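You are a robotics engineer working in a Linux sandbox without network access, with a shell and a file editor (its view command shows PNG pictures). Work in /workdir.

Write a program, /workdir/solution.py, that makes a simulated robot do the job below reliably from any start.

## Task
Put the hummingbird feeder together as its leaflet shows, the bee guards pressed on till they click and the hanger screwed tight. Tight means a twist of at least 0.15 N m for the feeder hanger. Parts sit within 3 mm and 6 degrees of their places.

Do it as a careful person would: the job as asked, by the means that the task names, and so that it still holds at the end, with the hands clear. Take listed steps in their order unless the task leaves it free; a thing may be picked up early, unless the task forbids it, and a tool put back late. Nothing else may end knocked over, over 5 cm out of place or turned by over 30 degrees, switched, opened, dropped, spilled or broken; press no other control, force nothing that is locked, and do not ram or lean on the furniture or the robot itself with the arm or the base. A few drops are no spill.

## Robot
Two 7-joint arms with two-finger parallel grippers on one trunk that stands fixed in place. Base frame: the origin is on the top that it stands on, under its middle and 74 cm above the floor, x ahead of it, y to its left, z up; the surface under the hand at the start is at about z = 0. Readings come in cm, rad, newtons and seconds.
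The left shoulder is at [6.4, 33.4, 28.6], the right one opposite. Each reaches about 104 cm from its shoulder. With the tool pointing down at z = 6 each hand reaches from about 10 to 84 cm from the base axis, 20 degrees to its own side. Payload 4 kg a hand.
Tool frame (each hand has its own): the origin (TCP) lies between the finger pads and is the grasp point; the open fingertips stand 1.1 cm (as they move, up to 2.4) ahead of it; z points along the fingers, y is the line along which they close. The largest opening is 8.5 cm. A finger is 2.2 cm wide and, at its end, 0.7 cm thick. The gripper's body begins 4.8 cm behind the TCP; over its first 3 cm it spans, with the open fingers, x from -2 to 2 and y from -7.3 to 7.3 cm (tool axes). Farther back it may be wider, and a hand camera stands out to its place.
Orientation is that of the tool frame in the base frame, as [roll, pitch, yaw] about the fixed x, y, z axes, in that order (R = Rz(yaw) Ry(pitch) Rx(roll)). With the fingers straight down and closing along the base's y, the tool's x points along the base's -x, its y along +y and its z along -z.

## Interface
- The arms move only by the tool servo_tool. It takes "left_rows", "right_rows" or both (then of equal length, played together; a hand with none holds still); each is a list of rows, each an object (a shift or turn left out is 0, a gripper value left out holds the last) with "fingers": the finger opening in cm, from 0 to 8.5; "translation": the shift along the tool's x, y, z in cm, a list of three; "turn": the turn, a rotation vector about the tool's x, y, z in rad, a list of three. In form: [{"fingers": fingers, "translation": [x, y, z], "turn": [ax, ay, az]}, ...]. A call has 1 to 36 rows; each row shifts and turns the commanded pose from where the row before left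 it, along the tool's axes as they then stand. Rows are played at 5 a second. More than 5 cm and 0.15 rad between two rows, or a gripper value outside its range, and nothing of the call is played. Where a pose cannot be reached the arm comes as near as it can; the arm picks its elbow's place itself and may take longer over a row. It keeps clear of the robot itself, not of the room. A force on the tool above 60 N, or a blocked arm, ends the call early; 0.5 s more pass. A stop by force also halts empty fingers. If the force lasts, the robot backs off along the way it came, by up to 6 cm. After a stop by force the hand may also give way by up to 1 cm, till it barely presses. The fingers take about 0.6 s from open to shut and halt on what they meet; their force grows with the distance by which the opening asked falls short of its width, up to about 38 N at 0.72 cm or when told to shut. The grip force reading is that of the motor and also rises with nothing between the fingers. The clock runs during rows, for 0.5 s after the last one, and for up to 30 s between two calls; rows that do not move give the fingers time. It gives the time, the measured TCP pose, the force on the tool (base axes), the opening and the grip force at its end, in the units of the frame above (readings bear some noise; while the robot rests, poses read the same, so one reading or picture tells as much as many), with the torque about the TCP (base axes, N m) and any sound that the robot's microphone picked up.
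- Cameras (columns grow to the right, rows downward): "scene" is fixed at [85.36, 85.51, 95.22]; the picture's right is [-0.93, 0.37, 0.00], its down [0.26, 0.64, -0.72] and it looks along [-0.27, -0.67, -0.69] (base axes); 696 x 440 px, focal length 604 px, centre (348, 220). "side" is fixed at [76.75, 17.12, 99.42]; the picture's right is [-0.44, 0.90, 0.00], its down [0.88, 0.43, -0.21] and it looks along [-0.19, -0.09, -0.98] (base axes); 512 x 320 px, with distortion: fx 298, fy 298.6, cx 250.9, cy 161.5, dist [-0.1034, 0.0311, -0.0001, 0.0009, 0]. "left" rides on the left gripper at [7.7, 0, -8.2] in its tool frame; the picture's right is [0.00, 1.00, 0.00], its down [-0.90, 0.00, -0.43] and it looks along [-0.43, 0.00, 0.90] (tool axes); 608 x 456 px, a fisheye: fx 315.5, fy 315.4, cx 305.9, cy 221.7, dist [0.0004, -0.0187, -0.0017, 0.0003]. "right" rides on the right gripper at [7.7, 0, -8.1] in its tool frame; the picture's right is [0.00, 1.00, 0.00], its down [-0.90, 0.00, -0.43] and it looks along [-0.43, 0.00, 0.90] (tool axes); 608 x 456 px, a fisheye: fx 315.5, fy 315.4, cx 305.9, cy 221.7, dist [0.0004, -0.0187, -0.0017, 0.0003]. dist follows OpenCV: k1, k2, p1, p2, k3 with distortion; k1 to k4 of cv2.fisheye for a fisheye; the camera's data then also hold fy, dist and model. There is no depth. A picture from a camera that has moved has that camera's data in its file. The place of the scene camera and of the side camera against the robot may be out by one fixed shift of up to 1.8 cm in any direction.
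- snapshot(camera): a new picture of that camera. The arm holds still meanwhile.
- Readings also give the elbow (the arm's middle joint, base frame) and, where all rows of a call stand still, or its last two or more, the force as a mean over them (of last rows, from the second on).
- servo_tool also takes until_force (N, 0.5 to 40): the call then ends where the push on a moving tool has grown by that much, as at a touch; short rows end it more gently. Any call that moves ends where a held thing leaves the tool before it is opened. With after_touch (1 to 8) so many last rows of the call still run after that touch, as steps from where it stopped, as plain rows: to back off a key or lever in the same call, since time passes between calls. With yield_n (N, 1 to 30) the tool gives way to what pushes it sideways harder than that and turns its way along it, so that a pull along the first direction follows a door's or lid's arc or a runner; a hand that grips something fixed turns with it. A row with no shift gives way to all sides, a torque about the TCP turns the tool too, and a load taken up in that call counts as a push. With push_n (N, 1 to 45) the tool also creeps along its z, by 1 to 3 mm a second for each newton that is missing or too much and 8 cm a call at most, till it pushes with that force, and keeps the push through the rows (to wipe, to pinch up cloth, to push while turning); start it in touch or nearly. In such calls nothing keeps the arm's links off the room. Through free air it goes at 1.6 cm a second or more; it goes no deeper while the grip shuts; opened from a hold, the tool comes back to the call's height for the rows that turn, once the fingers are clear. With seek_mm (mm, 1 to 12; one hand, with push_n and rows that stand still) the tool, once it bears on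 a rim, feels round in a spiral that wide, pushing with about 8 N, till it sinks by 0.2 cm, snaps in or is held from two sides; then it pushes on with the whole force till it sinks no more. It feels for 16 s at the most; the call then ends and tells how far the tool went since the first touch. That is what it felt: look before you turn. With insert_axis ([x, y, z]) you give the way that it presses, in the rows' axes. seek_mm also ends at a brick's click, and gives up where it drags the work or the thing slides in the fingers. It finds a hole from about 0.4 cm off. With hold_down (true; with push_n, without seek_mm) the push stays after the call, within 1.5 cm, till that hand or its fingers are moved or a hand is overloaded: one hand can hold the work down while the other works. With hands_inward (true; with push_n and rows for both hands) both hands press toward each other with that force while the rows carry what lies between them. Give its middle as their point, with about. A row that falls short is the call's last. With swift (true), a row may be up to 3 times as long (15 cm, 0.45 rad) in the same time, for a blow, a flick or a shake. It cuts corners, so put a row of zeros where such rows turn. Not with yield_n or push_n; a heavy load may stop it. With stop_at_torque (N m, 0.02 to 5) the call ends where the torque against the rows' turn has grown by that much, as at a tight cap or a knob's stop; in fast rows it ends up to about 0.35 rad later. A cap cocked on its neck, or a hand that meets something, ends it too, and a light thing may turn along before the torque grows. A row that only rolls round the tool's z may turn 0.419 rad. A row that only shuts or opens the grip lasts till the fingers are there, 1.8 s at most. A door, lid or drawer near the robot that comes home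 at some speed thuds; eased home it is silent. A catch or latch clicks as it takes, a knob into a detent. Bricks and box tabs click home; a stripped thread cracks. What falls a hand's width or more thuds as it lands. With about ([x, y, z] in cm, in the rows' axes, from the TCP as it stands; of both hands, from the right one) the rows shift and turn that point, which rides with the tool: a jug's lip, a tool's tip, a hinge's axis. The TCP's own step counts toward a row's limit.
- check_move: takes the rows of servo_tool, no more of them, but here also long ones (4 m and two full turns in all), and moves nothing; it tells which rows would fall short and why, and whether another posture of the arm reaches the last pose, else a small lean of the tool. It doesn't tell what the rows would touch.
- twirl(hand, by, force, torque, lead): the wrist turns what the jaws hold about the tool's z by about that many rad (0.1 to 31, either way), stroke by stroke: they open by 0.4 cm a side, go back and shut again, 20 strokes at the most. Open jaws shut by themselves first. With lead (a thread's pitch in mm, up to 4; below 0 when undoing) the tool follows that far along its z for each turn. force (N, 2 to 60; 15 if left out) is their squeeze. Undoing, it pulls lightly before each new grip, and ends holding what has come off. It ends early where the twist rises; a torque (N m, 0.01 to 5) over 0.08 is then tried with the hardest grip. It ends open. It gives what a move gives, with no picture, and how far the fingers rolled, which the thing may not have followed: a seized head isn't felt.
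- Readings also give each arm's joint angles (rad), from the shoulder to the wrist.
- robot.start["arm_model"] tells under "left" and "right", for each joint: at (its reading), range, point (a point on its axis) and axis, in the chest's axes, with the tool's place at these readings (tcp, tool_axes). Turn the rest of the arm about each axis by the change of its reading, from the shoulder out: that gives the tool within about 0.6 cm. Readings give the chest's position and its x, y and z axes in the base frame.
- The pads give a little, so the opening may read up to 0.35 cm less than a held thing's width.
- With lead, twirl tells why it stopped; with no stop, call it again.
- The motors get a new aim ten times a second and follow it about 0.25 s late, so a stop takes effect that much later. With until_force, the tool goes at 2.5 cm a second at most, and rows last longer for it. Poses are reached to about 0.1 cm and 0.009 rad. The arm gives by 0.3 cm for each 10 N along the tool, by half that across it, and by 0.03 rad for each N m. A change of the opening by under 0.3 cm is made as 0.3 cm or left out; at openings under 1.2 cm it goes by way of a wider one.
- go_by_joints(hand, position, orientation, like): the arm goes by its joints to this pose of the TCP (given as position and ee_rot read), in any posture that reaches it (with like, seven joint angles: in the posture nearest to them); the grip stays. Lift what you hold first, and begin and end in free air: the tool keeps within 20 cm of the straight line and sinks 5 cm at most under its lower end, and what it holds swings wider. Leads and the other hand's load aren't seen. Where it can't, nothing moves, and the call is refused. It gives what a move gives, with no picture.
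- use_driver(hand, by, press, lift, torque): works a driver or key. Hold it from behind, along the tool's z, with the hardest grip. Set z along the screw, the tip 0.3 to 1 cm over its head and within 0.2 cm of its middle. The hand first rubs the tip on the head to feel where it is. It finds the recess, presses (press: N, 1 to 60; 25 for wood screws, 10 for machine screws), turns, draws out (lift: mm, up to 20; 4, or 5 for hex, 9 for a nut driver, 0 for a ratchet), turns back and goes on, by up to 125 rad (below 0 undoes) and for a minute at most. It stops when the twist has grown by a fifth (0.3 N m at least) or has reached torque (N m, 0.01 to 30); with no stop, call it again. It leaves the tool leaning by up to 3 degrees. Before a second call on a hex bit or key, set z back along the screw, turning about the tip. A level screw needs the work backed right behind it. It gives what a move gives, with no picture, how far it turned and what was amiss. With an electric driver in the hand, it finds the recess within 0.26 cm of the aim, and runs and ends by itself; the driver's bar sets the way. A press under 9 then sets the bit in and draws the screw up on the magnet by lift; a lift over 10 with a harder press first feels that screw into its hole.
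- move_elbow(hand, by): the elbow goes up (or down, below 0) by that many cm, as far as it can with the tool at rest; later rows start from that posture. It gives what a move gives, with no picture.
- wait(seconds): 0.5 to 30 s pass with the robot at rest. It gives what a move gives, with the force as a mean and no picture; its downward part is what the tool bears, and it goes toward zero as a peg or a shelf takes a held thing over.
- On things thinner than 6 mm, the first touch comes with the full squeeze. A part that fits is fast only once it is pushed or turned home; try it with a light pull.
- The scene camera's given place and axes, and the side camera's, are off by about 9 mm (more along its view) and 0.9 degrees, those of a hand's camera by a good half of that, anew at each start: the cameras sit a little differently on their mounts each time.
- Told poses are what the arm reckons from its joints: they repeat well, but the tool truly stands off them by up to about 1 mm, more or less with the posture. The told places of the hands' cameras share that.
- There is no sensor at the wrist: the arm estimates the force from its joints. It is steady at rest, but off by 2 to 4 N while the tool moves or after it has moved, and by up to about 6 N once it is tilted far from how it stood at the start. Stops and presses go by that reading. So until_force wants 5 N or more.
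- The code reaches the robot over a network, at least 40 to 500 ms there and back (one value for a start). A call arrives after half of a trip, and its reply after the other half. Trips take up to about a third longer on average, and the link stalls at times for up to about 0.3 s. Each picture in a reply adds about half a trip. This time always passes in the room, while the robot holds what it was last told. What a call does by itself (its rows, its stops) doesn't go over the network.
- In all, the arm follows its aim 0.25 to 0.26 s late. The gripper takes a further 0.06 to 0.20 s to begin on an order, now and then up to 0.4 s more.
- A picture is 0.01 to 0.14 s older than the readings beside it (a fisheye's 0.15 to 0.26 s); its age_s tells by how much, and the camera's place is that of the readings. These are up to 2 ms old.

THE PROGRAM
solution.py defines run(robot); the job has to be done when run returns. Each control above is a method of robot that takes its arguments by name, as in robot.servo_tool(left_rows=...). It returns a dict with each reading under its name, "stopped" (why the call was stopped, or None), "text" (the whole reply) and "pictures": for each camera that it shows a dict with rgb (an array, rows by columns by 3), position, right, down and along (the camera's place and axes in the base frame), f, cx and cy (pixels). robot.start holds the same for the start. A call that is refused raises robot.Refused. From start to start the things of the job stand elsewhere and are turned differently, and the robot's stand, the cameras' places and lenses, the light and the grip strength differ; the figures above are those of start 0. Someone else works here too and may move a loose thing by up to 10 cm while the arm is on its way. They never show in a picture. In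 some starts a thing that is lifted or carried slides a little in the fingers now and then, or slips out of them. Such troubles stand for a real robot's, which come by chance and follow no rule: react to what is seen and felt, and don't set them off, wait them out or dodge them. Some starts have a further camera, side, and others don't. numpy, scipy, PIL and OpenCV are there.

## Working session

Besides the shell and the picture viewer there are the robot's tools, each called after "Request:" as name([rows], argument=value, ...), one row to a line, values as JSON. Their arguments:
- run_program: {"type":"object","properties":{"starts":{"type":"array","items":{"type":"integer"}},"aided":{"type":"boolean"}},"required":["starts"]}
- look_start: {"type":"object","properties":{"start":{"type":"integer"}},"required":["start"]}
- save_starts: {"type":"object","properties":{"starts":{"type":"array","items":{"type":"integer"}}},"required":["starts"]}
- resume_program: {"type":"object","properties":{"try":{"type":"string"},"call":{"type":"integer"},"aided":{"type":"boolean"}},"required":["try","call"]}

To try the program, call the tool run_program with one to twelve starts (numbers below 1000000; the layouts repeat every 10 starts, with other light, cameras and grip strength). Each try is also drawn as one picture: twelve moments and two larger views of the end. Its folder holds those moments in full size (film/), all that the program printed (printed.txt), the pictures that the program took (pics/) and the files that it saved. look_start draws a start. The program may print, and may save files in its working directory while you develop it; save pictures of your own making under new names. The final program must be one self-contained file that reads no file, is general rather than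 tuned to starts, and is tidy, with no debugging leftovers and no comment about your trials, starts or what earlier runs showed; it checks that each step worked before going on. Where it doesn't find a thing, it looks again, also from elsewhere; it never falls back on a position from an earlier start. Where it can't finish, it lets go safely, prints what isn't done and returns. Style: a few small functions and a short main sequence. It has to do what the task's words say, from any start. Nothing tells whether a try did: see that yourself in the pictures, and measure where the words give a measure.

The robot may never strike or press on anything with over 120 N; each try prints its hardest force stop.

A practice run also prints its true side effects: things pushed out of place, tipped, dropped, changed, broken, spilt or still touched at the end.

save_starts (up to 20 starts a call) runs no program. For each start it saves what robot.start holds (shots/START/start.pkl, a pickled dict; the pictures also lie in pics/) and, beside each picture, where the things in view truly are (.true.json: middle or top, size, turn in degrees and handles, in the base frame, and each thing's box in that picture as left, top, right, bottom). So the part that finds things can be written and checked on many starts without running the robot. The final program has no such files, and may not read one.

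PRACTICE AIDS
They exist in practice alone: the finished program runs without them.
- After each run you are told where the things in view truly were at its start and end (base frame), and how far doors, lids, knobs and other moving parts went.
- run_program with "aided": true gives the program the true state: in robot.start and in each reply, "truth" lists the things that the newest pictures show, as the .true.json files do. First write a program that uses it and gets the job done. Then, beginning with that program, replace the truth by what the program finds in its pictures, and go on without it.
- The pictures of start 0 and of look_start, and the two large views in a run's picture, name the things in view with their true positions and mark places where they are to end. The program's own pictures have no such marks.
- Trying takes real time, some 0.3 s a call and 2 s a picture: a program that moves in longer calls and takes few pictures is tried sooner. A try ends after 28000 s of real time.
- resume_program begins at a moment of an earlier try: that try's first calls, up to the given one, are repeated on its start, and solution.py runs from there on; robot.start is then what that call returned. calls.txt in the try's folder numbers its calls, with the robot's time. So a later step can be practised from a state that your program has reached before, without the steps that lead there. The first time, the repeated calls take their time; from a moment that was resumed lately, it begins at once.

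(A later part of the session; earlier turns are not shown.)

```bash
cd /workdir && cat src/1_vision.py
```

```text
"""Put the hummingbird feeder together: cover, flowers, bee guards, ant moat, hanger.

Lengths are in cm, angles in rad, forces in N.  Each hand measures with its own
camera, which it first calibrates on the cover's post tips.  A part's position
is the middle of its underside.
"""
from dataclasses import dataclass

import cv2
import numpy as np
from scipy import ndimage
from scipy.optimize import least_squares
from scipy.spatial.transform import Rotation

UP = np.array([0.0, 0.0, 1.0])


class Trouble(Exception):
    """A step did not work out."""


def heading(angle):
    """Level unit vector(s) at that angle from the base's x."""
    return np.stack([np.cos(angle), np.sin(angle), np.zeros_like(angle, float)], -1)


def wrap(angle, period):
    return (angle + period / 2) % period - period / 2


def apart(a, b):
    """Distance as seen from above."""
    return np.linalg.norm((np.asarray(a) - b)[..., :2], axis=-1)


def lathe(*rings):
    """Points on level circles, each given as (radius, height)."""
    circle = heading(np.linspace(0, 2 * np.pi, 48, endpoint=False))
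    return np.concatenate([r * circle + z * UP for r, z in rings])


# ------------------------------------------------------------------ the parts

@dataclass(frozen=True, eq=False)
class Kind:
    name: str
    colour: str
    shape: np.ndarray           # its convex body
    hole: np.ndarray = None     # the rim of its hole, where that shows from above
    height: float = 0.0
    width: float = 0.0          # between the fingers
    opening: float = 0.0        # of the fingers before and after holding it
    tips: float = 0.0           # height of the fingertips over its underside
    period: float = 0.2         # between the directions from which it can be taken
    seat: float = 0.0           # height of its underside on the feeder
    aside: tuple = (4.0, 0.0)   # where its place shows beside it, ahead and to the left

    @property
    def radius(self):
        return self.shape[:, 0].max()


STUD = Kind("basin", "yellow", lathe((0.25, 4.8), (0.25, 6.7)), height=6.8)
COVER = Kind("cover", "red", lathe((7.98, 0), (7.98, 1.15)), lathe((0.345, 2.3)),
             height=3.0, width=3.0, opening=4.6, tips=1.3, seat=2.8, aside=(3.0, 15.5))
FLOWER = Kind("flower", "white", lathe((1.75, 0.5), (1.75, 1.05)), lathe((0.37, 0.72)),
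              height=1.05, width=3.4, opening=4.7, tips=0.22, period=np.pi / 5, seat=3.97)
GUARD = Kind("bee guard", "yellow", lathe((0.7, 0), (0.7, 1.3), (0.3, 1.48)),
             height=1.5, width=1.4, opening=2.6, tips=0.4, seat=4.9, aside=(2.0, 0.0))
MOAT = Kind("ant moat", "green", lathe((2.39, 0), (2.39, 1.7)),
            height=1.7, width=4.8, opening=6.0, tips=0.5, seat=5.15, aside=(5.0, 0.0))
HANGER = Kind("hanger", "yellow", lathe((1.33, 0), (1.33, 2.85), (0.25, 3.6)),
              height=10.6, width=0.4, opening=3.6, tips=8.0, period=np.pi, seat=5.9)
LOOSE = (FLOWER, GUARD, MOAT, HANGER)

BASIN_RIM = lathe((7.4, 3.2))
STUD_END = lathe((0.28, 5.6), (0.28, 6.55), (0.17, 6.8))
HANGER_ROOM = lathe(*[(1.35, z) for z in np.linspace(0, 10.6, 12)])
FEEDER_ROOM = lathe((7.4, -2.0), (7.4, -1.0), (7.4, 0), (10.3, 0.3), (10.3, 1.0), (8, 1.2), (6, 3.6))
POST_RADIUS = 5.2
RING_HEIGHT, RING_RADIUS = 9.25, 1.15


# --------------------------------------------------------------------- seeing

class View:
    """A hand camera's picture, with the correction of its mount applied."""

    def __init__(self, picture, mount):
        self.picture = picture
        self.rgb = picture["rgb"].astype(np.float32)
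        self.focal = np.array([picture["f"], picture["fy"]])
        self.centre = np.array([picture["cx"], picture["cy"]])
        r, g, b = np.moveaxis(ndimage.gaussian_filter(self.rgb, (0.7, 0.7, 0)), -1, 0)
        self.bright = np.maximum(np.maximum(r, g), b)
        self.layers = {"red": r - np.maximum(g, b), "yellow": np.minimum(g, 3 * r - 2 * g) - b,
                       "green": g - np.maximum(r, b), "white": np.minimum(np.minimum(r, g), b)}
        self.remount(mount)

    def remount(self, mount):
        told = np.array([self.picture[k] for k in ("right", "down", "along")]).T
        self.eye = self.picture["position"] + told @ mount[:3]
        self.axes = told @ Rotation.from_rotvec(mount[3:]).as_matrix()

    def bend(self, angle):
        return np.polyval([*self.picture["dist"][::-1], 1.0], angle ** 2)

    def project(self, points):
        p = (points - self.eye) @ self.axes
        off = np.linalg.norm(p[..., :2], axis=-1, keepdims=True) + 1e-12
        angle = np.arctan2(off, p[..., 2:])
        return self.centre + self.focal * p[..., :2] / off * angle * self.bend(angle)

    def lift(self, pixels, z):
        """Where the pixels' rays meet the level z."""
        q = (np.asarray(pixels, float) - self.centre) / self.focal
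        angle = off = np.linalg.norm(q, axis=-1, keepdims=True) + 1e-12
        for _ in range(5):
            angle = off / self.bend(angle)
        ray = np.concatenate([q / off * np.sin(angle), np.cos(angle)], -1) @ self.axes.T
        return self.eye + ray * (z - self.eye[2]) / np.minimum(ray[..., 2:], -0.05)

    def read(self, image, pixels):
        return ndimage.map_coordinates(image, [pixels[..., 1], pixels[..., 0]], order=1)

    def sample(self, colour, points):
        return self.read(self.layers[colour], self.project(points))

    def mask(self, colour):
        layer = self.layers[colour]
        if colour == "white":
            table = np.median(layer[40:260, 120:490])
            return (layer > min(1.35 * table, table + 45)) & (layer > 0.7 * self.bright)
        return layer > {"red": 0.14, "yellow": 0.2, "green": 0.075}[colour] * (self.bright + 15)


def match(view, mask, shape, guess, reach):
    """Slide a shape's silhouette over a mask; give the best position and its score."""
    middle = shape.mean(0)
    outline = view.project(shape + guess)
    low = np.floor(outline.min(0)).astype(int) - 6
    size = np.ceil(outline.max(0)).astype(int) + 7 - low
    inside = np.zeros(size[::-1], np.uint8)
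    hull = cv2.convexHull(np.round((outline - low) * 16).astype(np.int32))
    cv2.fillConvexPoly(inside, hull, 1, shift=4)
    band = cv2.dilate(inside, np.ones((9, 9))) - cv2.dilate(inside, np.ones((3, 3)))
    stencil = (inside / inside.sum() - band / band.sum()).astype(np.float32)
    shift = np.float32([[1, 0, reach - low[0]], [0, 1, reach - low[1]]])
    patch = cv2.warpAffine(mask.astype(np.float32), shift, tuple(size + 2 * reach))
    _, score, _, best = cv2.minMaxLoc(cv2.matchTemplate(patch, stencil, cv2.TM_CCORR))
    pixel = view.project(guess + middle) + np.array(best) - reach
    return view.lift(pixel, guess[2] + middle[2]) - middle, score


def spot(view, kind, z):
    """Scores and rough positions of all that looks like this kind of part standing at height z."""
    mask, step = view.mask(kind.colour), max(kind.radius / 4, 0.15)
    grid = np.stack(np.meshgrid(np.arange(22, 76, step), np.arange(-48, 48, step), [z]), -1)[:, :, 0]
    plan = view.read(mask.astype(np.float32), view.project(grid + kind.shape.mean(0)))
    size = kind.radius / step
    blobs = ndimage.gaussian_filter(plan, 0.6 * size) - ndimage.gaussian_filter(plan, 1.5 * size)
    found = []
    for position in grid[(blobs == ndimage.maximum_filter(blobs, 9)) & (blobs > 0.2)]:
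        for reach in (8 + int(12 * step), 4):
            position, score = match(view, mask, kind.shape, position, reach)
        if score > (0.64 if kind in LOOSE else 0.45):
            found.append((score, position))
    return found


def trace(view, colour, points, span, sign):
    """Look for the colour's edge across the outline of a convex set of points."""
    hull = cv2.convexHull(view.project(points).astype(np.float32), returnPoints=False).ravel()
    corners = points[np.append(hull, hull[0])]
    run = np.append(0, np.cumsum(np.linalg.norm(np.diff(view.project(corners), axis=0), axis=1)))
    stops = np.linspace(0, run[-1], 72, endpoint=False)
    rim = np.stack([np.interp(stops, run, c) for c in corners.T], -1)
    pixels = view.project(rim)
    normal = (np.roll(pixels, -1, 0) - np.roll(pixels, 1, 0))[:, ::-1] * [1, -1]
    normal /= np.linalg.norm(normal, axis=1, keepdims=True)
    steps = np.arange(-span - 0.5, span + 0.51, 0.1)
    profile = view.read(view.layers[colour], pixels[:, None] + normal[:, None] * steps[:, None])
    drop = sign * ndimage.gaussian_filter1d(profile[:, :-10] - profile[:, 10:], 3, axis=1)
    edge = pixels + normal * steps[5:-5][drop.argmax(1), None]
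    clear = (drop.max(1) > 4) & (drop.argmax(1) % (drop.shape[1] - 1) > 0)
    return rim[clear], normal[clear], edge[clear]


def fit(views, colour, shape, position, free=2, sign=1, spans=(5, 3, 2)):
    """Move a shape till its outline lies on the edges; give its position and the share that agrees."""
    position, share = np.array(position, float), 0.0
    for span in spans:
        marks = [(view, *trace(view, colour, shape + position, span, sign)) for view in views]

        def misses(step):
            step = np.pad(step, (0, 3 - free))
            return np.concatenate([((view.project(rim + step) - edge) * normal).sum(1)
                                   for view, rim, normal, edge in marks] + [step])

        best = least_squares(misses, np.zeros(free), loss="cauchy", f_scale=0.7)
        position[:free] += best.x
        share = np.sum(np.abs(best.fun[:-3]) < 1.0) / (72 * len(views))
    return position, share


def phase(view, colour, centre, radii, lobes):
    """Direction of one of the lobes that the colour makes round a centre, and their strength."""
    angles = np.linspace(0, 2 * np.pi, 720, endpoint=False)
    ring = view.sample(colour, centre + np.multiply.outer(radii, heading(angles))).mean(0)
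    wave = np.mean(ring * np.exp(1j * lobes * angles))
    return np.angle(wave) / lobes, abs(wave)


def spoke_angle(view, cover):
    """Direction of a spoke of the cover's perch ring."""
    angles = np.linspace(0, 2 * np.pi, 1440, endpoint=False)
    points = cover + 0.75 * UP + np.multiply.outer([8.6, 8.9, 9.2], heading(angles))
    ring = view.read(view.mask("red").astype(float), view.project(points)).min(0)
    ridge = ndimage.gaussian_filter1d(ring, 6, mode="wrap") - ndimage.gaussian_filter1d(ring, 20, mode="wrap")
    return angles[np.maximum(ridge, 0).reshape(4, -1).sum(0).argmax()]


def post_tips(cover, spoke):
    return cover + COVER.height * UP + POST_RADIUS * heading(spoke + np.pi / 4 + np.arange(4) * np.pi / 2)


def post_dot(view, tip, reach):
    """The dark dot on a post's tip near there, or None."""
    grid = np.arange(-reach, reach + 0.001, 0.015)
    points = tip + np.stack(np.meshgrid(grid, grid, [0.0]), -1)
    around = heading(np.arange(12) * np.pi / 6)
    depth = (np.sort(view.sample("red", points + 0.21 * around))[..., :6].mean(-1)
             - view.sample("red", points + 0.04 * around).mean(-1))
    depth = ndimage.gaussian_filter(depth, 2)
    i, j = np.unravel_index(depth.argmax(), depth.shape)
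    inside = 0 < min(i, j) and max(i, j) < len(grid) - 1
    return points[i, j, 0] if inside and depth[i, j] > 5 else None


def ring_angle(view, hanger):
    """Direction of the plane of the hanger's ring."""
    angles, round_ring = np.linspace(0, np.pi, 90, endpoint=False), np.linspace(0, 2 * np.pi, 60)
    across = np.multiply.outer(np.cos(round_ring), heading(angles))
    upward = np.multiply.outer(np.sin(round_ring), UP)[:, None]
    shine = view.sample("yellow", hanger + RING_HEIGHT * UP + RING_RADIUS * (across + upward))
    return angles[np.sqrt(np.maximum(shine, 0)).mean(0).argmax()]


def measure(view, kind, guess):
    """Exact position of a part near the guess, and the direction of its petal or ring."""
    if kind.hole is None:
        position, share = fit([view], kind.colour, kind.shape, guess)
    else:
        position, share = fit([view], kind.colour, kind.hole, guess, sign=-1, spans=(4, 3, 2))
    if share < 0.45:
        raise Trouble(f"the {kind.name} is not where it was")
    if kind is FLOWER:
        return position, phase(view, "white", position + FLOWER.height * UP, [1.55, 1.7, 1.9], 5)[0]
    return position, ring_angle(view, position) if kind is HANGER else 0.0


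def agree(views, kind, z):
    """Positions at which two or more of the views show such a part."""
    seen = [(score, position, view) for view in views for score, position in spot(view, kind, z)]
    found = []
    for _, position, _ in sorted(seen, key=lambda item: -item[0]):
        same = {view: other for _, other, view in seen if apart(other, position) < 0.7 + kind.radius / 10}
        if len(same) > 1 and all(apart(position, known) > 0.7 + kind.radius for known in found):
            found.append(np.mean(list(same.values()), axis=0))
    return found
```

```bash
cd /workdir && cat src/2_hand.py
```

```text
# ------------------------------------------------------------------ the hands

CLEAR = 12.0        # height that passes over all that stands on the table
READY_JOINTS = [0.0, 0.4, 0.0, 1.4, 0.0, 1.35, 0.0]


def attitude(yaw, lean):
    """Tool axes with the fingers down, the camera toward yaw and the body leaning that way."""
    return Rotation.from_euler("xyz", [np.pi, lean, yaw]).as_matrix()


def finger_length(opening):
    """How far the fingertips stand ahead of the TCP."""
    return np.interp(opening, [1.4, 3.0, 3.6, 4.8, 8.5], [2.45, 2.38, 2.33, 2.15, 1.1])


@dataclass
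class Load:
    """What a hand holds, where it took it and how it sits in the fingers."""
    kind: Kind
    taken_at: np.ndarray
    offset: np.ndarray
    turn: float


class Hand:
    """One arm with its gripper and its camera."""

    def __init__(self, robot, side):
        self.robot, self.side, self.reply = robot, side, robot.start
        self.outward = 1.0 if side == "left" else -1.0
        self.shoulder = np.array([6.4, 33.4 * self.outward, 28.6])
        _, self.lean, self.yaw = self.reading("ee_rot")
        self.mount = np.zeros(6)
        self.load = None
        self.failures = 0
        self.clicked = False

    def reading(self, name):
        return np.array(self.reply[f"{self.side}_{name}"], float)

    @property
    def position(self):
        return self.reading("position")

    @property
    def axes(self):
        return Rotation.from_euler("xyz", self.reading("ee_rot")).as_matrix()

    def servo(self, rows, **options):
        self.reply = self.robot.servo_tool(**{f"{self.side}_rows": rows}, **options)
        self.clicked |= "snap" in str(self.reply.get("heard"))

    def slide(self, position, yaw=None, lean=None, step=4.0, fingers=None, **options):
        """Move straight toward a pose, as far as it goes."""
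        roll, pitch, now = self.reading("ee_rot")
        start = np.append(self.position, [roll % (2 * np.pi), pitch, self.yaw + wrap(now - self.yaw, 2 * np.pi)])
        self.yaw, self.lean = self.yaw if yaw is None else yaw, self.lean if lean is None else lean
        goal = np.append(position, [np.pi, self.lean, self.yaw])
        count = 1 + int(max(np.linalg.norm((goal - start)[:3]) / step, np.abs(goal - start)[3:].sum() / 0.14))
        poses = np.linspace(start, goal, count + 1)
        turns = Rotation.from_euler("xyz", poses[:, 3:])
        rows = [{"translation": shift.tolist(), "turn": turn.tolist()} for shift, turn in zip(
            turns[:-1].inv().apply(np.diff(poses[:, :3], axis=0)), (turns[:-1].inv() * turns[1:]).as_rotvec())]
        if fingers is not None:
            rows[0]["fingers"] = fingers
        for first in range(0, count, 36):
            self.servo(rows[first:first + 36], **options)
            if self.reply["stopped"]:
                break

    def go(self, position, yaw=None, lean=None, within=0.5, **options):
        """Move straight to a pose and check that the hand is there."""
        for _ in range(3):
            self.slide(position, yaw, lean, **options)
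            if self.reply["stopped"]:
                raise Trouble(f"the {self.side} hand was stopped: {self.reply['stopped']}")
            miss = np.linalg.norm(self.position - position)
            askew = Rotation.from_matrix(self.axes.T @ attitude(self.yaw, self.lean)).magnitude()
            if miss < within and askew < 0.02:
                return
        if miss > max(within, 0.25) or askew > 0.04:
            raise Trouble(f"the {self.side} hand does not reach there")

    def nudge(self, shift):
        """Shift the pose that the arm is told, whether or not the hand can follow."""
        self.servo([{"translation": (shift @ self.axes / 2).tolist()}] * 2)

    def roll(self, angle, step, **options):
        """Turn about the fingers, clockwise as seen from above."""
        count = 1 + int(abs(angle) / step)
        self.servo([{"turn": [0.0, 0.0, angle / count]}] * count, **options)
        self.yaw += wrap(self.reading("ee_rot")[2] - self.yaw + angle / 2, 2 * np.pi) - angle / 2

    def rise(self, z):
        if self.position[2] < z:
            self.go(np.append(self.position[:2], z))

    def grip(self, opening):
        self.servo([{"fingers": opening}])

    def weigh(self):
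        self.reply = self.robot.wait(seconds=0.5)
        return self.reading("mean force")

    def look(self):
        self.reply = self.robot.wait(seconds=0.5)
        return View(self.robot.snapshot(camera=self.side)["pictures"][self.side], self.mount)

    def ready(self):
        """Bring the arm to its waiting place, in the posture that it works from."""
        self.rise(36.0)
        self.reply = self.robot.go_by_joints(hand=self.side, position=[46.0, 30.0 * self.outward, 34.0],
                                             orientation=[np.pi, 0.0, 0.0], like=READY_JOINTS)
        self.yaw = self.lean = 0.0

    def park(self):
        self.rise(20.0)
        self.go([42.0, 36.0 * self.outward, 30.0], 0.0, 0.0)

    def let_go(self):
        """Set down what the fingers still hold where it was taken, and get clear."""
        load, self.load = self.load, None
        self.reply = self.robot.wait(seconds=0.5)
        if load and abs(self.reading("width") - load.kind.width) < 0.3:
            if apart(self.position, load.taken_at[:3]) > 1:
                self.slide(np.append(self.position[:2], load.taken_at[2] + CLEAR))
                self.slide(load.taken_at[:3] + CLEAR * UP, *load.taken_at[3:])
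            self.slide(load.taken_at[:3], step=0.5, until_force=6)
        self.grip(load.kind.opening if load else max(float(self.reading("width")), HANGER.opening))
        self.slide(np.append(self.position[:2], 24.0))
```

```bash
cd /workdir && cat src/3_steps.py; cat src/9_dev.py; cat build.sh
```

```text
# ------------------------------------------------------------- finding things

class Feeder:
    """Where the feeder stands, as last seen."""

    def __init__(self):
        self.position = None    # of the cover's underside, once it is on
        self.spoke = 0.0

    def update(self, view):
        position, share = fit([view], "red", COVER.shape, self.position, spans=(12, 5, 3))
        if share < 0.4:
            raise Trouble("the feeder is not where it was")
        self.position = position
        self.spoke += wrap(spoke_angle(view, position) - self.spoke, np.pi / 2)

    def places(self, kind):
        points = post_tips(self.position, self.spoke) if kind in (FLOWER, GUARD) else [self.position]
        return [np.append(point[:2], kind.seat) for point in points]


def survey(hand):
    """Pictures of this hand's side of the table, from other places after each failure."""
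    x = (40.0, 46.0, 37.0)[hand.failures % 3]
    sides = np.array([2.0, 14.0, 26.0]) - (0.0, 5.0)[hand.failures % 2]
    hand.rise(20.0)
    views = []
    for y in sides if abs(hand.position[1]) < 15 else sides[::-1]:
        hand.go([x, y * hand.outward, 28.0], 0.0, -0.3, fingers=8.5)
        views.append(hand.look())
    return views


def choose(hand, found, kind):
    if not found:
        raise Trouble(f"no {kind.name} is in sight")
    return found[hand.failures % len(found)]


def calibrate(hand, height):
    """Find how the camera really sits on the hand, from the dots on the posts of the cover."""
    cover = choose(hand, agree(survey(hand), COVER, height), COVER)
    views, marks, spoke = [], [], None
    for shift, yaw, lean in (((0, 0, 16), 0, 0), ((0, -2, 10), 1.5, 0), ((-2, 8, 10), 0, -0.4),
                             ((0, 2, 10), -1.5, 0), ((-3, -8, 10), 0, 0)):
        hand.go(cover + shift, yaw, lean)
        view = hand.look()
        rough, _ = match(view, view.mask("red"), COVER.shape, cover, 30)
        seen, share = fit([view], "red", COVER.shape, rough, free=3, spans=(12, 8, 4, 2))
        if share < 0.4:
            raise Trouble("the cover is not where it was")
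        angle = spoke_angle(view, seen)
        spoke = angle if spoke is None else spoke + wrap(angle - spoke, np.pi / 2)
        dots = [post_dot(view, tip, 0.4) for tip in post_tips(seen, spoke)]
        marks += [(view, post, view.project(dot)) for post, dot in enumerate(dots) if dot is not None]
        views.append(view)

    def misses(unknown):
        for view in views:
            view.remount(unknown[:6])
        tips = post_tips(unknown[6:9], unknown[9])
        return np.concatenate([view.project(tips[post]) - pixel for view, post, pixel in marks]
                              + [unknown[:3] / 3, unknown[3:6] / 0.03])

    best = least_squares(misses, [*np.zeros(6), *cover, spoke], loss="cauchy", f_scale=0.5, x_scale="jac")
    errors = np.linalg.norm(best.fun[:-6].reshape(-1, 2), axis=1)
    if np.sum(errors < 1.2) < 13 or abs(best.x[8] - height) > 0.35:
        raise Trouble("the cover's posts are not seen clearly")
    hand.mount = best.x[:6]


def find_basin(views):
    """The stud that has the basin's rim round it."""
    rims = [(sum(fit([view], "white", BASIN_RIM, stud)[1] for view in views), *stud) for stud in agree(views, STUD, 0.0)]
    if not rims or max(rims)[0] < 1.0:
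        raise Trouble("no basin is in sight")
    return np.array(max(rims)[1:])


def stud_top(view, guess):
    rough, _ = match(view, view.mask("yellow"), STUD.shape, guess * [1, 1, 0], 10)
    position, share = fit([view], "yellow", STUD_END, rough, spans=(3, 2, 2))
    if share < 0.5:
        raise Trouble("the basin's stud is not where it was")
    return position + STUD.height * UP


def inspect(hand, feeder):
    """Look down on the feeder; search for it if it is not there."""
    for search in (False, True):
        if search:
            feeder.position = choose(hand, agree(survey(hand), COVER, COVER.seat), COVER)
        hand.rise(CLEAR + 2.0)
        hand.go(np.append(feeder.position[:2], 21.0), 0.0, 0.0)
        view = hand.look()
        try:
            feeder.update(view)
            return view
        except Trouble:
            if search:
                raise


def empty_places(hand, feeder, kind):
    view = inspect(hand, feeder)
    mask = ~view.mask("red") if kind is FLOWER else view.mask(kind.colour)
    return [index for index, place in enumerate(feeder.places(kind)) if not seated(view, mask, kind, place)]


def seated(view, mask, kind, place):
    position, score = match(view, mask, kind.shape, place, 8)
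    return score > 0.5 and apart(position, place) < 0.45


# --------------------------------------------------------- taking and placing

def grip_pose(kind, position, yaw, lean):
    tips = position + (kind.tips + 1.1 * abs(np.sin(lean))) * UP
    return tips - finger_length(kind.width) * attitude(yaw, lean)[:, 2]


def best_grip(kind, position, turn, obstacles):
    """The yaw and lean that keep the gripper clear of the obstacles and of the leaflet behind them."""
    points = np.concatenate([np.empty((0, 3)), *obstacles])
    foot = min([*points[:, 0], position[0] - kind.radius]) - 2.8
    points = np.vstack([points, [(foot - z / 2, position[1] + y, z) for z in range(27) for y in range(-15, 16)]])
    half = kind.opening / 2
    # boxes from the fingers to the camera: middle and half depth in x, half width in y, end in z
    boxes = np.array([(0, 1.1, half + 1.1, 2.5), (0, 2, half + 4, -1.3), (0, 2, 7, -4),
                      (0, 4.2, 4.5, -6.5), (7, 3.5, 3, -5.5)]).T[..., None]

    def clearance(yaw, lean):
        x, y, z = ((points - grip_pose(kind, position, yaw, lean)) @ attitude(yaw, lean)).T
        return np.max([abs(x - boxes[0]) - boxes[1], abs(y) - boxes[2], z - boxes[3]], axis=0).min()

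    first = wrap(turn + (np.pi / 2 if kind is FLOWER else 0), kind.period)
    grips = [(yaw, lean) for yaw in first + kind.period * np.arange(-8, 9) if abs(yaw) < 1.65
             for lean in ((0.0,) if kind in (COVER, HANGER) else (0.0, -0.25, 0.25, -0.4, 0.4))]
    yaw, lean = max(grips, key=lambda grip: min(clearance(*grip), 0.8) - abs(grip[1]) - 0.1 * abs(grip[0]))
    if clearance(yaw, lean) < 0:
        raise Trouble(f"there is no room to take the {kind.name}")
    return yaw, lean


def take(hand, kind, guess, obstacles):
    """Pick a part up from the table, looking at it again as the hand comes nearer."""
    hand.go(guess + ([1.0, 0.0, 16.0] if kind is HANGER else [-2.0, 0.0, 15.0]), 0.0, 0.0, fingers=kind.opening)
    view = hand.look()
    rough, _ = match(view, view.mask(kind.colour), kind.shape, guess, 12)
    position, turn = measure(view, kind, rough)
    yaw, lean = best_grip(kind, position, turn, obstacles)
    back = -attitude(yaw, lean)[:, 2]
    goal = grip_pose(kind, position, yaw, lean)
    hand.go(goal + (CLEAR - kind.tips) / back[2] * back, yaw, lean)
    hand.go(goal + 3.5 * back, until_force=15)
    position, turn = measure(hand.look(), kind, position)
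    goal = grip_pose(kind, position, yaw, lean)
    if apart(hand.position, goal + 3.5 * back) > 0.3:
        hand.go(goal + 3.5 * back)
    hand.go(goal, within=0.15, step=0.5, until_force=10)
    hand.grip(0.0)
    hand.load = Load(kind, np.append(goal, [yaw, lean]), (position - hand.position) @ hand.axes, turn - yaw)
    check_hold(hand, hand.look(), 0.35)
    hand.go(goal + CLEAR / back[2] * back, step=2.0)


def check_hold(hand, view, allowed):
    """See that the part is still in the fingers as it was, and note just how it sits."""
    load = hand.load
    if abs(hand.reading("width") - load.kind.width) > 0.25:
        raise Trouble(f"the {load.kind.name} is not in the fingers")
    expected = hand.position + hand.axes @ load.offset
    position, turn = measure(view, load.kind, expected)
    if apart(position, expected) > allowed:
        raise Trouble(f"the {load.kind.name} has shifted in the fingers")
    load.offset, load.turn = (position - hand.position) @ hand.axes, turn - hand.yaw


def bring(hand, place, z, yaw=None, **options):
    """Move so that the held part comes over a place, its underside at that height."""
    yaw = hand.yaw if yaw is None else yaw
    hand.go(np.append(place[:2], z) - attitude(yaw, hand.lean) @ hand.load.offset, yaw, step=3.0, **options)


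def lower(hand, tip):
    """Feel the held part down over the post or stud with that tip; tell whether it went down."""
    bring(hand, tip, STUD.height + 1.0)
    bring(hand, tip, tip[2] + 0.5, within=0.06)
    goal = hand.position - (tip[2] + 0.5 - hand.load.kind.seat) * UP
    for _ in range(2):
        hand.slide(goal - 0.2 * UP, step=0.25, until_force=6)
        if hand.position[2] < goal[2] + 0.25:
            break
    return hand.position[2] < goal[2] + 0.4


def put_on(hand, place, yaw, find_tip):
    """Carry the held part to its place and set it on; where it is blocked, look again and try close by."""
    kind = hand.load.kind
    beside = place - kind.aside[0] * heading(yaw) - kind.aside[1] * heading(yaw + np.pi / 2)
    bring(hand, beside, CLEAR, yaw)
    for offset in [np.zeros(3), np.zeros(3), *0.13 * heading(yaw + np.arange(4) * np.pi / 2)]:
        bring(hand, beside, STUD.height + 1.2)
        view = hand.look()
        check_hold(hand, view, 0.2)
        tip = find_tip(view) + offset
        if lower(hand, tip):
            if kind is COVER:
                stud_top(hand.look(), tip)
            hand.load = None
            hand.grip(kind.opening)
            return tip
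        bring(hand, tip, STUD.height + 1.2)
    raise Trouble(f"the {kind.name} does not go down")


# ------------------------------------------------------------------ the steps

def put_cover(hand, feeder):
    if feeder.position is None:
        views = survey(hand)
        basin = find_basin(views)
        take(hand, COVER, choose(hand, agree(views, COVER, 0.0), COVER), [])
        tip = put_on(hand, basin, 0.0, lambda view: stud_top(view, basin))
        feeder.position = np.append(tip[:2], COVER.seat)
    if apart(stud_top(inspect(hand, feeder), feeder.position), feeder.position) > 0.4:
        raise Trouble("the cover is not on the stud")


def put_all(hand, feeder, kind):
    """Fill the places for one kind of part, looking after each whether it sits."""

    def find_tip(view):
        feeder.update(view)
        if kind not in (FLOWER, GUARD):
            return stud_top(view, feeder.position)
        tip = post_dot(view, post_tips(feeder.position, feeder.spoke)[empty[0]], 0.35)
        if tip is None:
            raise Trouble("the post's tip is not seen")
        return tip

    empty, loose = empty_places(hand, feeder, kind), {kind: []}
    while empty:
        if not loose[kind]:
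            views = survey(hand)
            loose = {other: [p for p in agree(views, other, 0.0) if apart(p, feeder.position) > 8] for other in LOOSE}
        guess = choose(hand, loose[kind], kind)
        loose[kind] = [p for p in loose[kind] if p is not guess]
        obstacles = [p + (HANGER_ROOM if other is HANGER else other.shape) for other in LOOSE for p in loose[other]]
        take(hand, kind, guess, obstacles + [feeder.position + FEEDER_ROOM])
        swing = wrap(feeder.spoke - hand.load.turn - hand.yaw, 2 * np.pi / 5) if kind is FLOWER else 0.0
        put_on(hand, feeder.places(kind)[empty[0]], hand.yaw + swing, find_tip)
        hand.rise(hand.position[2] + 5.0)
        before, empty = empty, empty_places(hand, feeder, kind)
        if len(empty) >= len(before):
            raise Trouble(f"the {kind.name} does not sit in its place")


def level_toward(start, end):
    return (end - start) * [1, 1, 0] / apart(start, end)


def bear_down(hand, depth):
    """The shift of the told pose that presses straight down, as the arm gives away from its shoulder."""
    return depth * (0.3 * level_toward(hand.position, hand.shoulder) - UP)


def press_guard(hand, feeder, index):
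    """Press a guard home with the shut fingertips, a little toward the feeder's middle."""
    view = inspect(hand, feeder)
    guard, _ = measure(view, GUARD, feeder.places(GUARD)[index])
    touch = guard + (GUARD.height + finger_length(0.0)) * UP
    inward = level_toward(guard, feeder.position)
    hand.go(touch + 2.5 * UP, fingers=0.0)
    free, told, hand.clicked = hand.reading("wrist_force"), np.zeros(3), False
    hand.slide(touch - 0.5 * UP, step=0.3, until_force=5)
    force = hand.reading("wrist_force") - free
    while not hand.clicked and force[2] < 46 and told[2] > -4 and abs(hand.position[2] - touch[2]) < 0.7:
        sideways = (force + 0.1 * force[2] * inward) * [1, 1, 0]
        shift = bear_down(hand, 0.4) + 0.02 * inward + 0.015 * sideways
        hand.nudge(shift)
        told += shift
        force = hand.reading("wrist_force") - free
    hand.nudge(-told)
    if not hand.clicked:
        raise Trouble("a bee guard did not click")


def twist(hand, angle, step, depth):
    """Bear down on the held hanger and turn it on; tell whether the twist rose to tight."""
    push = bear_down(hand, depth)
    hand.nudge(push)
    hand.roll(angle, step, stop_at_torque=0.19)
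    if hand.reply["stopped"]:
        return "torque" in hand.reply["stopped"]
    hand.nudge(-push)
    return False


def tighten(hand, feeder):
    """Screw the hanger down by half turns, pressing the feeder on the table so that it stays."""
    view = inspect(hand, feeder)
    hanger = feeder.places(HANGER)[0]
    yaw = wrap(ring_angle(view, measure(view, HANGER, hanger)[0]) - 0.4, np.pi) + 0.4
    goal = grip_pose(HANGER, hanger, yaw, 0.0)
    hand.go(goal + 4.0 * UP, yaw, fingers=HANGER.opening)
    hand.go(goal, within=0.15, until_force=10)
    for stroke in range(12):
        hand.grip(0.0)
        if abs(hand.reading("width") - HANGER.width) > 0.25:
            raise Trouble("the hanger's ring is not in the fingers")
        depth = 1.05 if stroke < 8 else 1.5
        tight = twist(hand, hand.yaw + 1.6, 0.3, depth) and twist(hand, 0.35, 0.05, depth)
        if tight or hand.yaw < -0.5:
            hand.grip(HANGER.opening)
            if tight:
                hand.rise(goal[2] + 5.0)
                return
            hand.roll(-np.pi, 0.4)
            hand.go(goal, within=0.15)
    raise Trouble("the hanger does not come tight")


def check_all(hand, feeder):
    for kind in (GUARD, HANGER):
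        if empty_places(hand, feeder, kind):
            raise Trouble(f"a {kind.name} is not in its place")


def persist(hand, step, *arguments):
    """Do a step, letting go and beginning anew whenever it fails."""
    for hand.failures in range(8):
        try:
            step(hand, *arguments)
            return True
        except (Trouble, hand.robot.Refused) as trouble:
            print(f"{step.__name__}: {trouble}")
            hand.let_go()
    return False


def run(robot):
    left, right, feeder = Hand(robot, "left"), Hand(robot, "right"), Feeder()
    steps = [
        ("right arm ready", right, Hand.ready),
        ("left arm ready", left, Hand.ready),
        ("right camera calibrated", right, calibrate, 0.0),
        ("cover on the basin", right, put_cover, feeder),
        ("right arm out of the way", right, Hand.park),
        ("left camera calibrated", left, calibrate, COVER.seat),
        ("flowers on the posts", left, put_all, feeder, FLOWER),
        ("bee guards on the posts", left, put_all, feeder, GUARD),
        *[(f"bee guard {index + 1} pressed home", left, press_guard, feeder, index) for index in range(4)],
        ("ant moat on the stud", left, put_all, feeder, MOAT),
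        ("hanger on the stud", left, put_all, feeder, HANGER),
        ("hanger screwed tight", left, tighten, feeder),
        ("last check", left, check_all, feeder),
    ]
    for number, (_, *step) in enumerate(steps):
        if not persist(*step):
            print("Not done:", "; ".join(name for name, *_ in steps[number:]))
            return
    print("The feeder is put together.")


# ============================ DEV INSTRUMENTATION ============================
import pickle as _pk, functools as _ft
np.set_printoptions(precision=2, suppress=True, linewidth=200)
_S = {'n': 0, 'truth': [], 'hand': None}
def _f(x):
    if isinstance(x, Kind): return x.name
    if isinstance(x, View): return 'v%d' % getattr(x, 'n', -1)
    if isinstance(x, Hand): return x.side[0].upper()
    if isinstance(x, Feeder): return 'F'
    if isinstance(x, (float, np.floating)): return '%.2f' % x
    if isinstance(x, np.ndarray): return str(x) if x.size < 13 else 'arr'
    if isinstance(x, (list, tuple)): return '[' + ' '.join(_f(i) for i in x[:8]) + ']'
    return str(x)
_N = {'cover': 'cover', 'flower': 'flower', 'bee guard': 'guard', 'ant moat': 'moat', 'hanger': 'hanger', 'basin': 'basin'}
def _true(kind, p):
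    c = [t for t in _S['truth'] if _N[kind.name] in t['name']]
    if not c: return ''
    t = min(c, key=lambda t: apart(np.array(t['centre']), p))
    return ' TRUE %s z%s yaw %s tilt %s' % (t['centre'][:2], t['foot_top_z'][0], t['yaw'], t['tilt'])
def _log(name, extra=None):
    fn = globals()[name]
    @_ft.wraps(fn)
    def w(*a, **k):
        try: r = fn(*a, **k)
        except Trouble as e:
            print('  !', name, _f(list(a)), e); raise
        print('  .', name, _f([x for x in a]), '->', _f(r), extra(a, r) if extra else '')
        return r
    globals()[name] = w
_look, _servo, _persist, _fit, _match = Hand.look, Hand.servo, persist, fit, match
def _lk(self):
    self.reply = self.robot.wait(seconds=0.5); _S['calls'] = _S.get('calls', 0) + 2
    r = self.robot.snapshot(camera=self.side)
    v = View(r['pictures'][self.side], self.mount); _S['n'] += 1; v.n = _S['n']; _S['truth'] = r.get('truth', [])
    pic = dict(v.picture); pic['rgb'] = cv2.imencode('.png', pic['rgb'])[1]
    _pk.dump(dict(pic=pic, side=self.side, mount=self.mount, tcp=self.position, R=self.axes, yaw=self.yaw, lean=self.lean, truth=_S['truth'], load=None if not self.load else (self.load.kind.name, self.load.offset), width=self.reading('width')), open('view%03d.pkl' % v.n, 'wb'))
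    return v
Hand.look = _lk
def _sv(self, rows, **o):
    _servo(self, rows, **o); r = self.reply; _S['t'] = r['time_s']
    if r['stopped'] or r.get('heard') or _S.get('verbose'):
        print('    >', r['time_s'], self.side[0], self.position, 'F', self.reading('wrist_force'), 'T', self.reading('ft_torque'), 'w', self.reading('width'), (r['stopped'] or '').replace('the force on the tool changed by as much as asked', 'TOUCH')[:110], r.get('heard') or '')
Hand.servo = _sv
def persist(hand, step, *a):
    print('==', max(hand.reply['time_s'], _S.get('t', 0)), step.__name__, _f(list(a)))
    _S['verbose'] = step.__name__ in ('press_guard', 'tighten')
    return _persist(hand, step, *a)
def fit(*a, **k):
    r = _fit(*a, **k); _S['share'] = r[1]; return r
def match(*a, **k):
    r = _match(*a, **k); _S['score'] = r[1]; _S['mpos'] = r[0]; return r
_ls = least_squares
def least_squares(f, x0, **k):
    r = _ls(f, x0, **k)
    if len(x0) == 10: print('  BA', np.round(r.x, 3).tolist(), np.linalg.norm(r.fun[:-6].reshape(-1, 2), axis=1).round(1))
    return r
_log('measure', lambda a, r: 'share %.2f' % _S['share'] + _true(a[1], r[0]))
_log('stud_top', lambda a, r: 'share %.2f' % _S['share'] + _true(STUD, r))
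_log('agree'); _log('best_grip'); _log('find_basin', lambda a, r: _true(STUD, r))
_log('twist', lambda a, r: 'yaw %.2f %s' % (a[0].yaw, a[0].position))
_seated = seated
def seated(view, mask, kind, place):
    r = _seated(view, mask, kind, place)
    print('  . seated', _f(view), kind.name, r, 'score %.2f off %.2f' % (_S['score'], apart(_S['mpos'], place)), _true(kind, place) if _S['score'] > 0.1 else ''); return r
_log('check_hold', lambda a, r: 'off %s turn %.2f w %s' % (a[0].load.offset, a[0].load.turn, a[0].reading('width')))
_log('inspect', lambda a, r: '%s spoke %.1f share %.2f' % (a[1].position, np.degrees(a[1].spoke), _S['share']) + _true(COVER, a[1].position))
_log('lower', lambda a, r: str(a[0].position + a[0].axes @ a[0].load.offset))
_pd = post_dot
def post_dot(view, tip, reach):
    r = _pd(view, tip, reach)
    if reach < 0.39: print('  . post_dot', _f(view), tip, None if r is None else (r - tip)[:2])
    return r
_lg = Hand.let_go
def _letgo(self):
    _lg(self); _lk(self)
    print('  . after let_go v%d' % _S['n'], [(t['name'].split()[-1], t['centre'], t['tilt']) for t in _S['truth'] if t['tilt'] > 2 and 'leaf' not in t['name']])
Hand.let_go = _letgo
#!/bin/bash
cd /workdir
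if [ "$1" = final ]; then cat src/[0-8]*.py > solution.py; else cat src/[0-9]*.py > solution.py; fi
python3 -c "import ast;ast.parse(open('solution.py').read())" && wc -l solution.py
```

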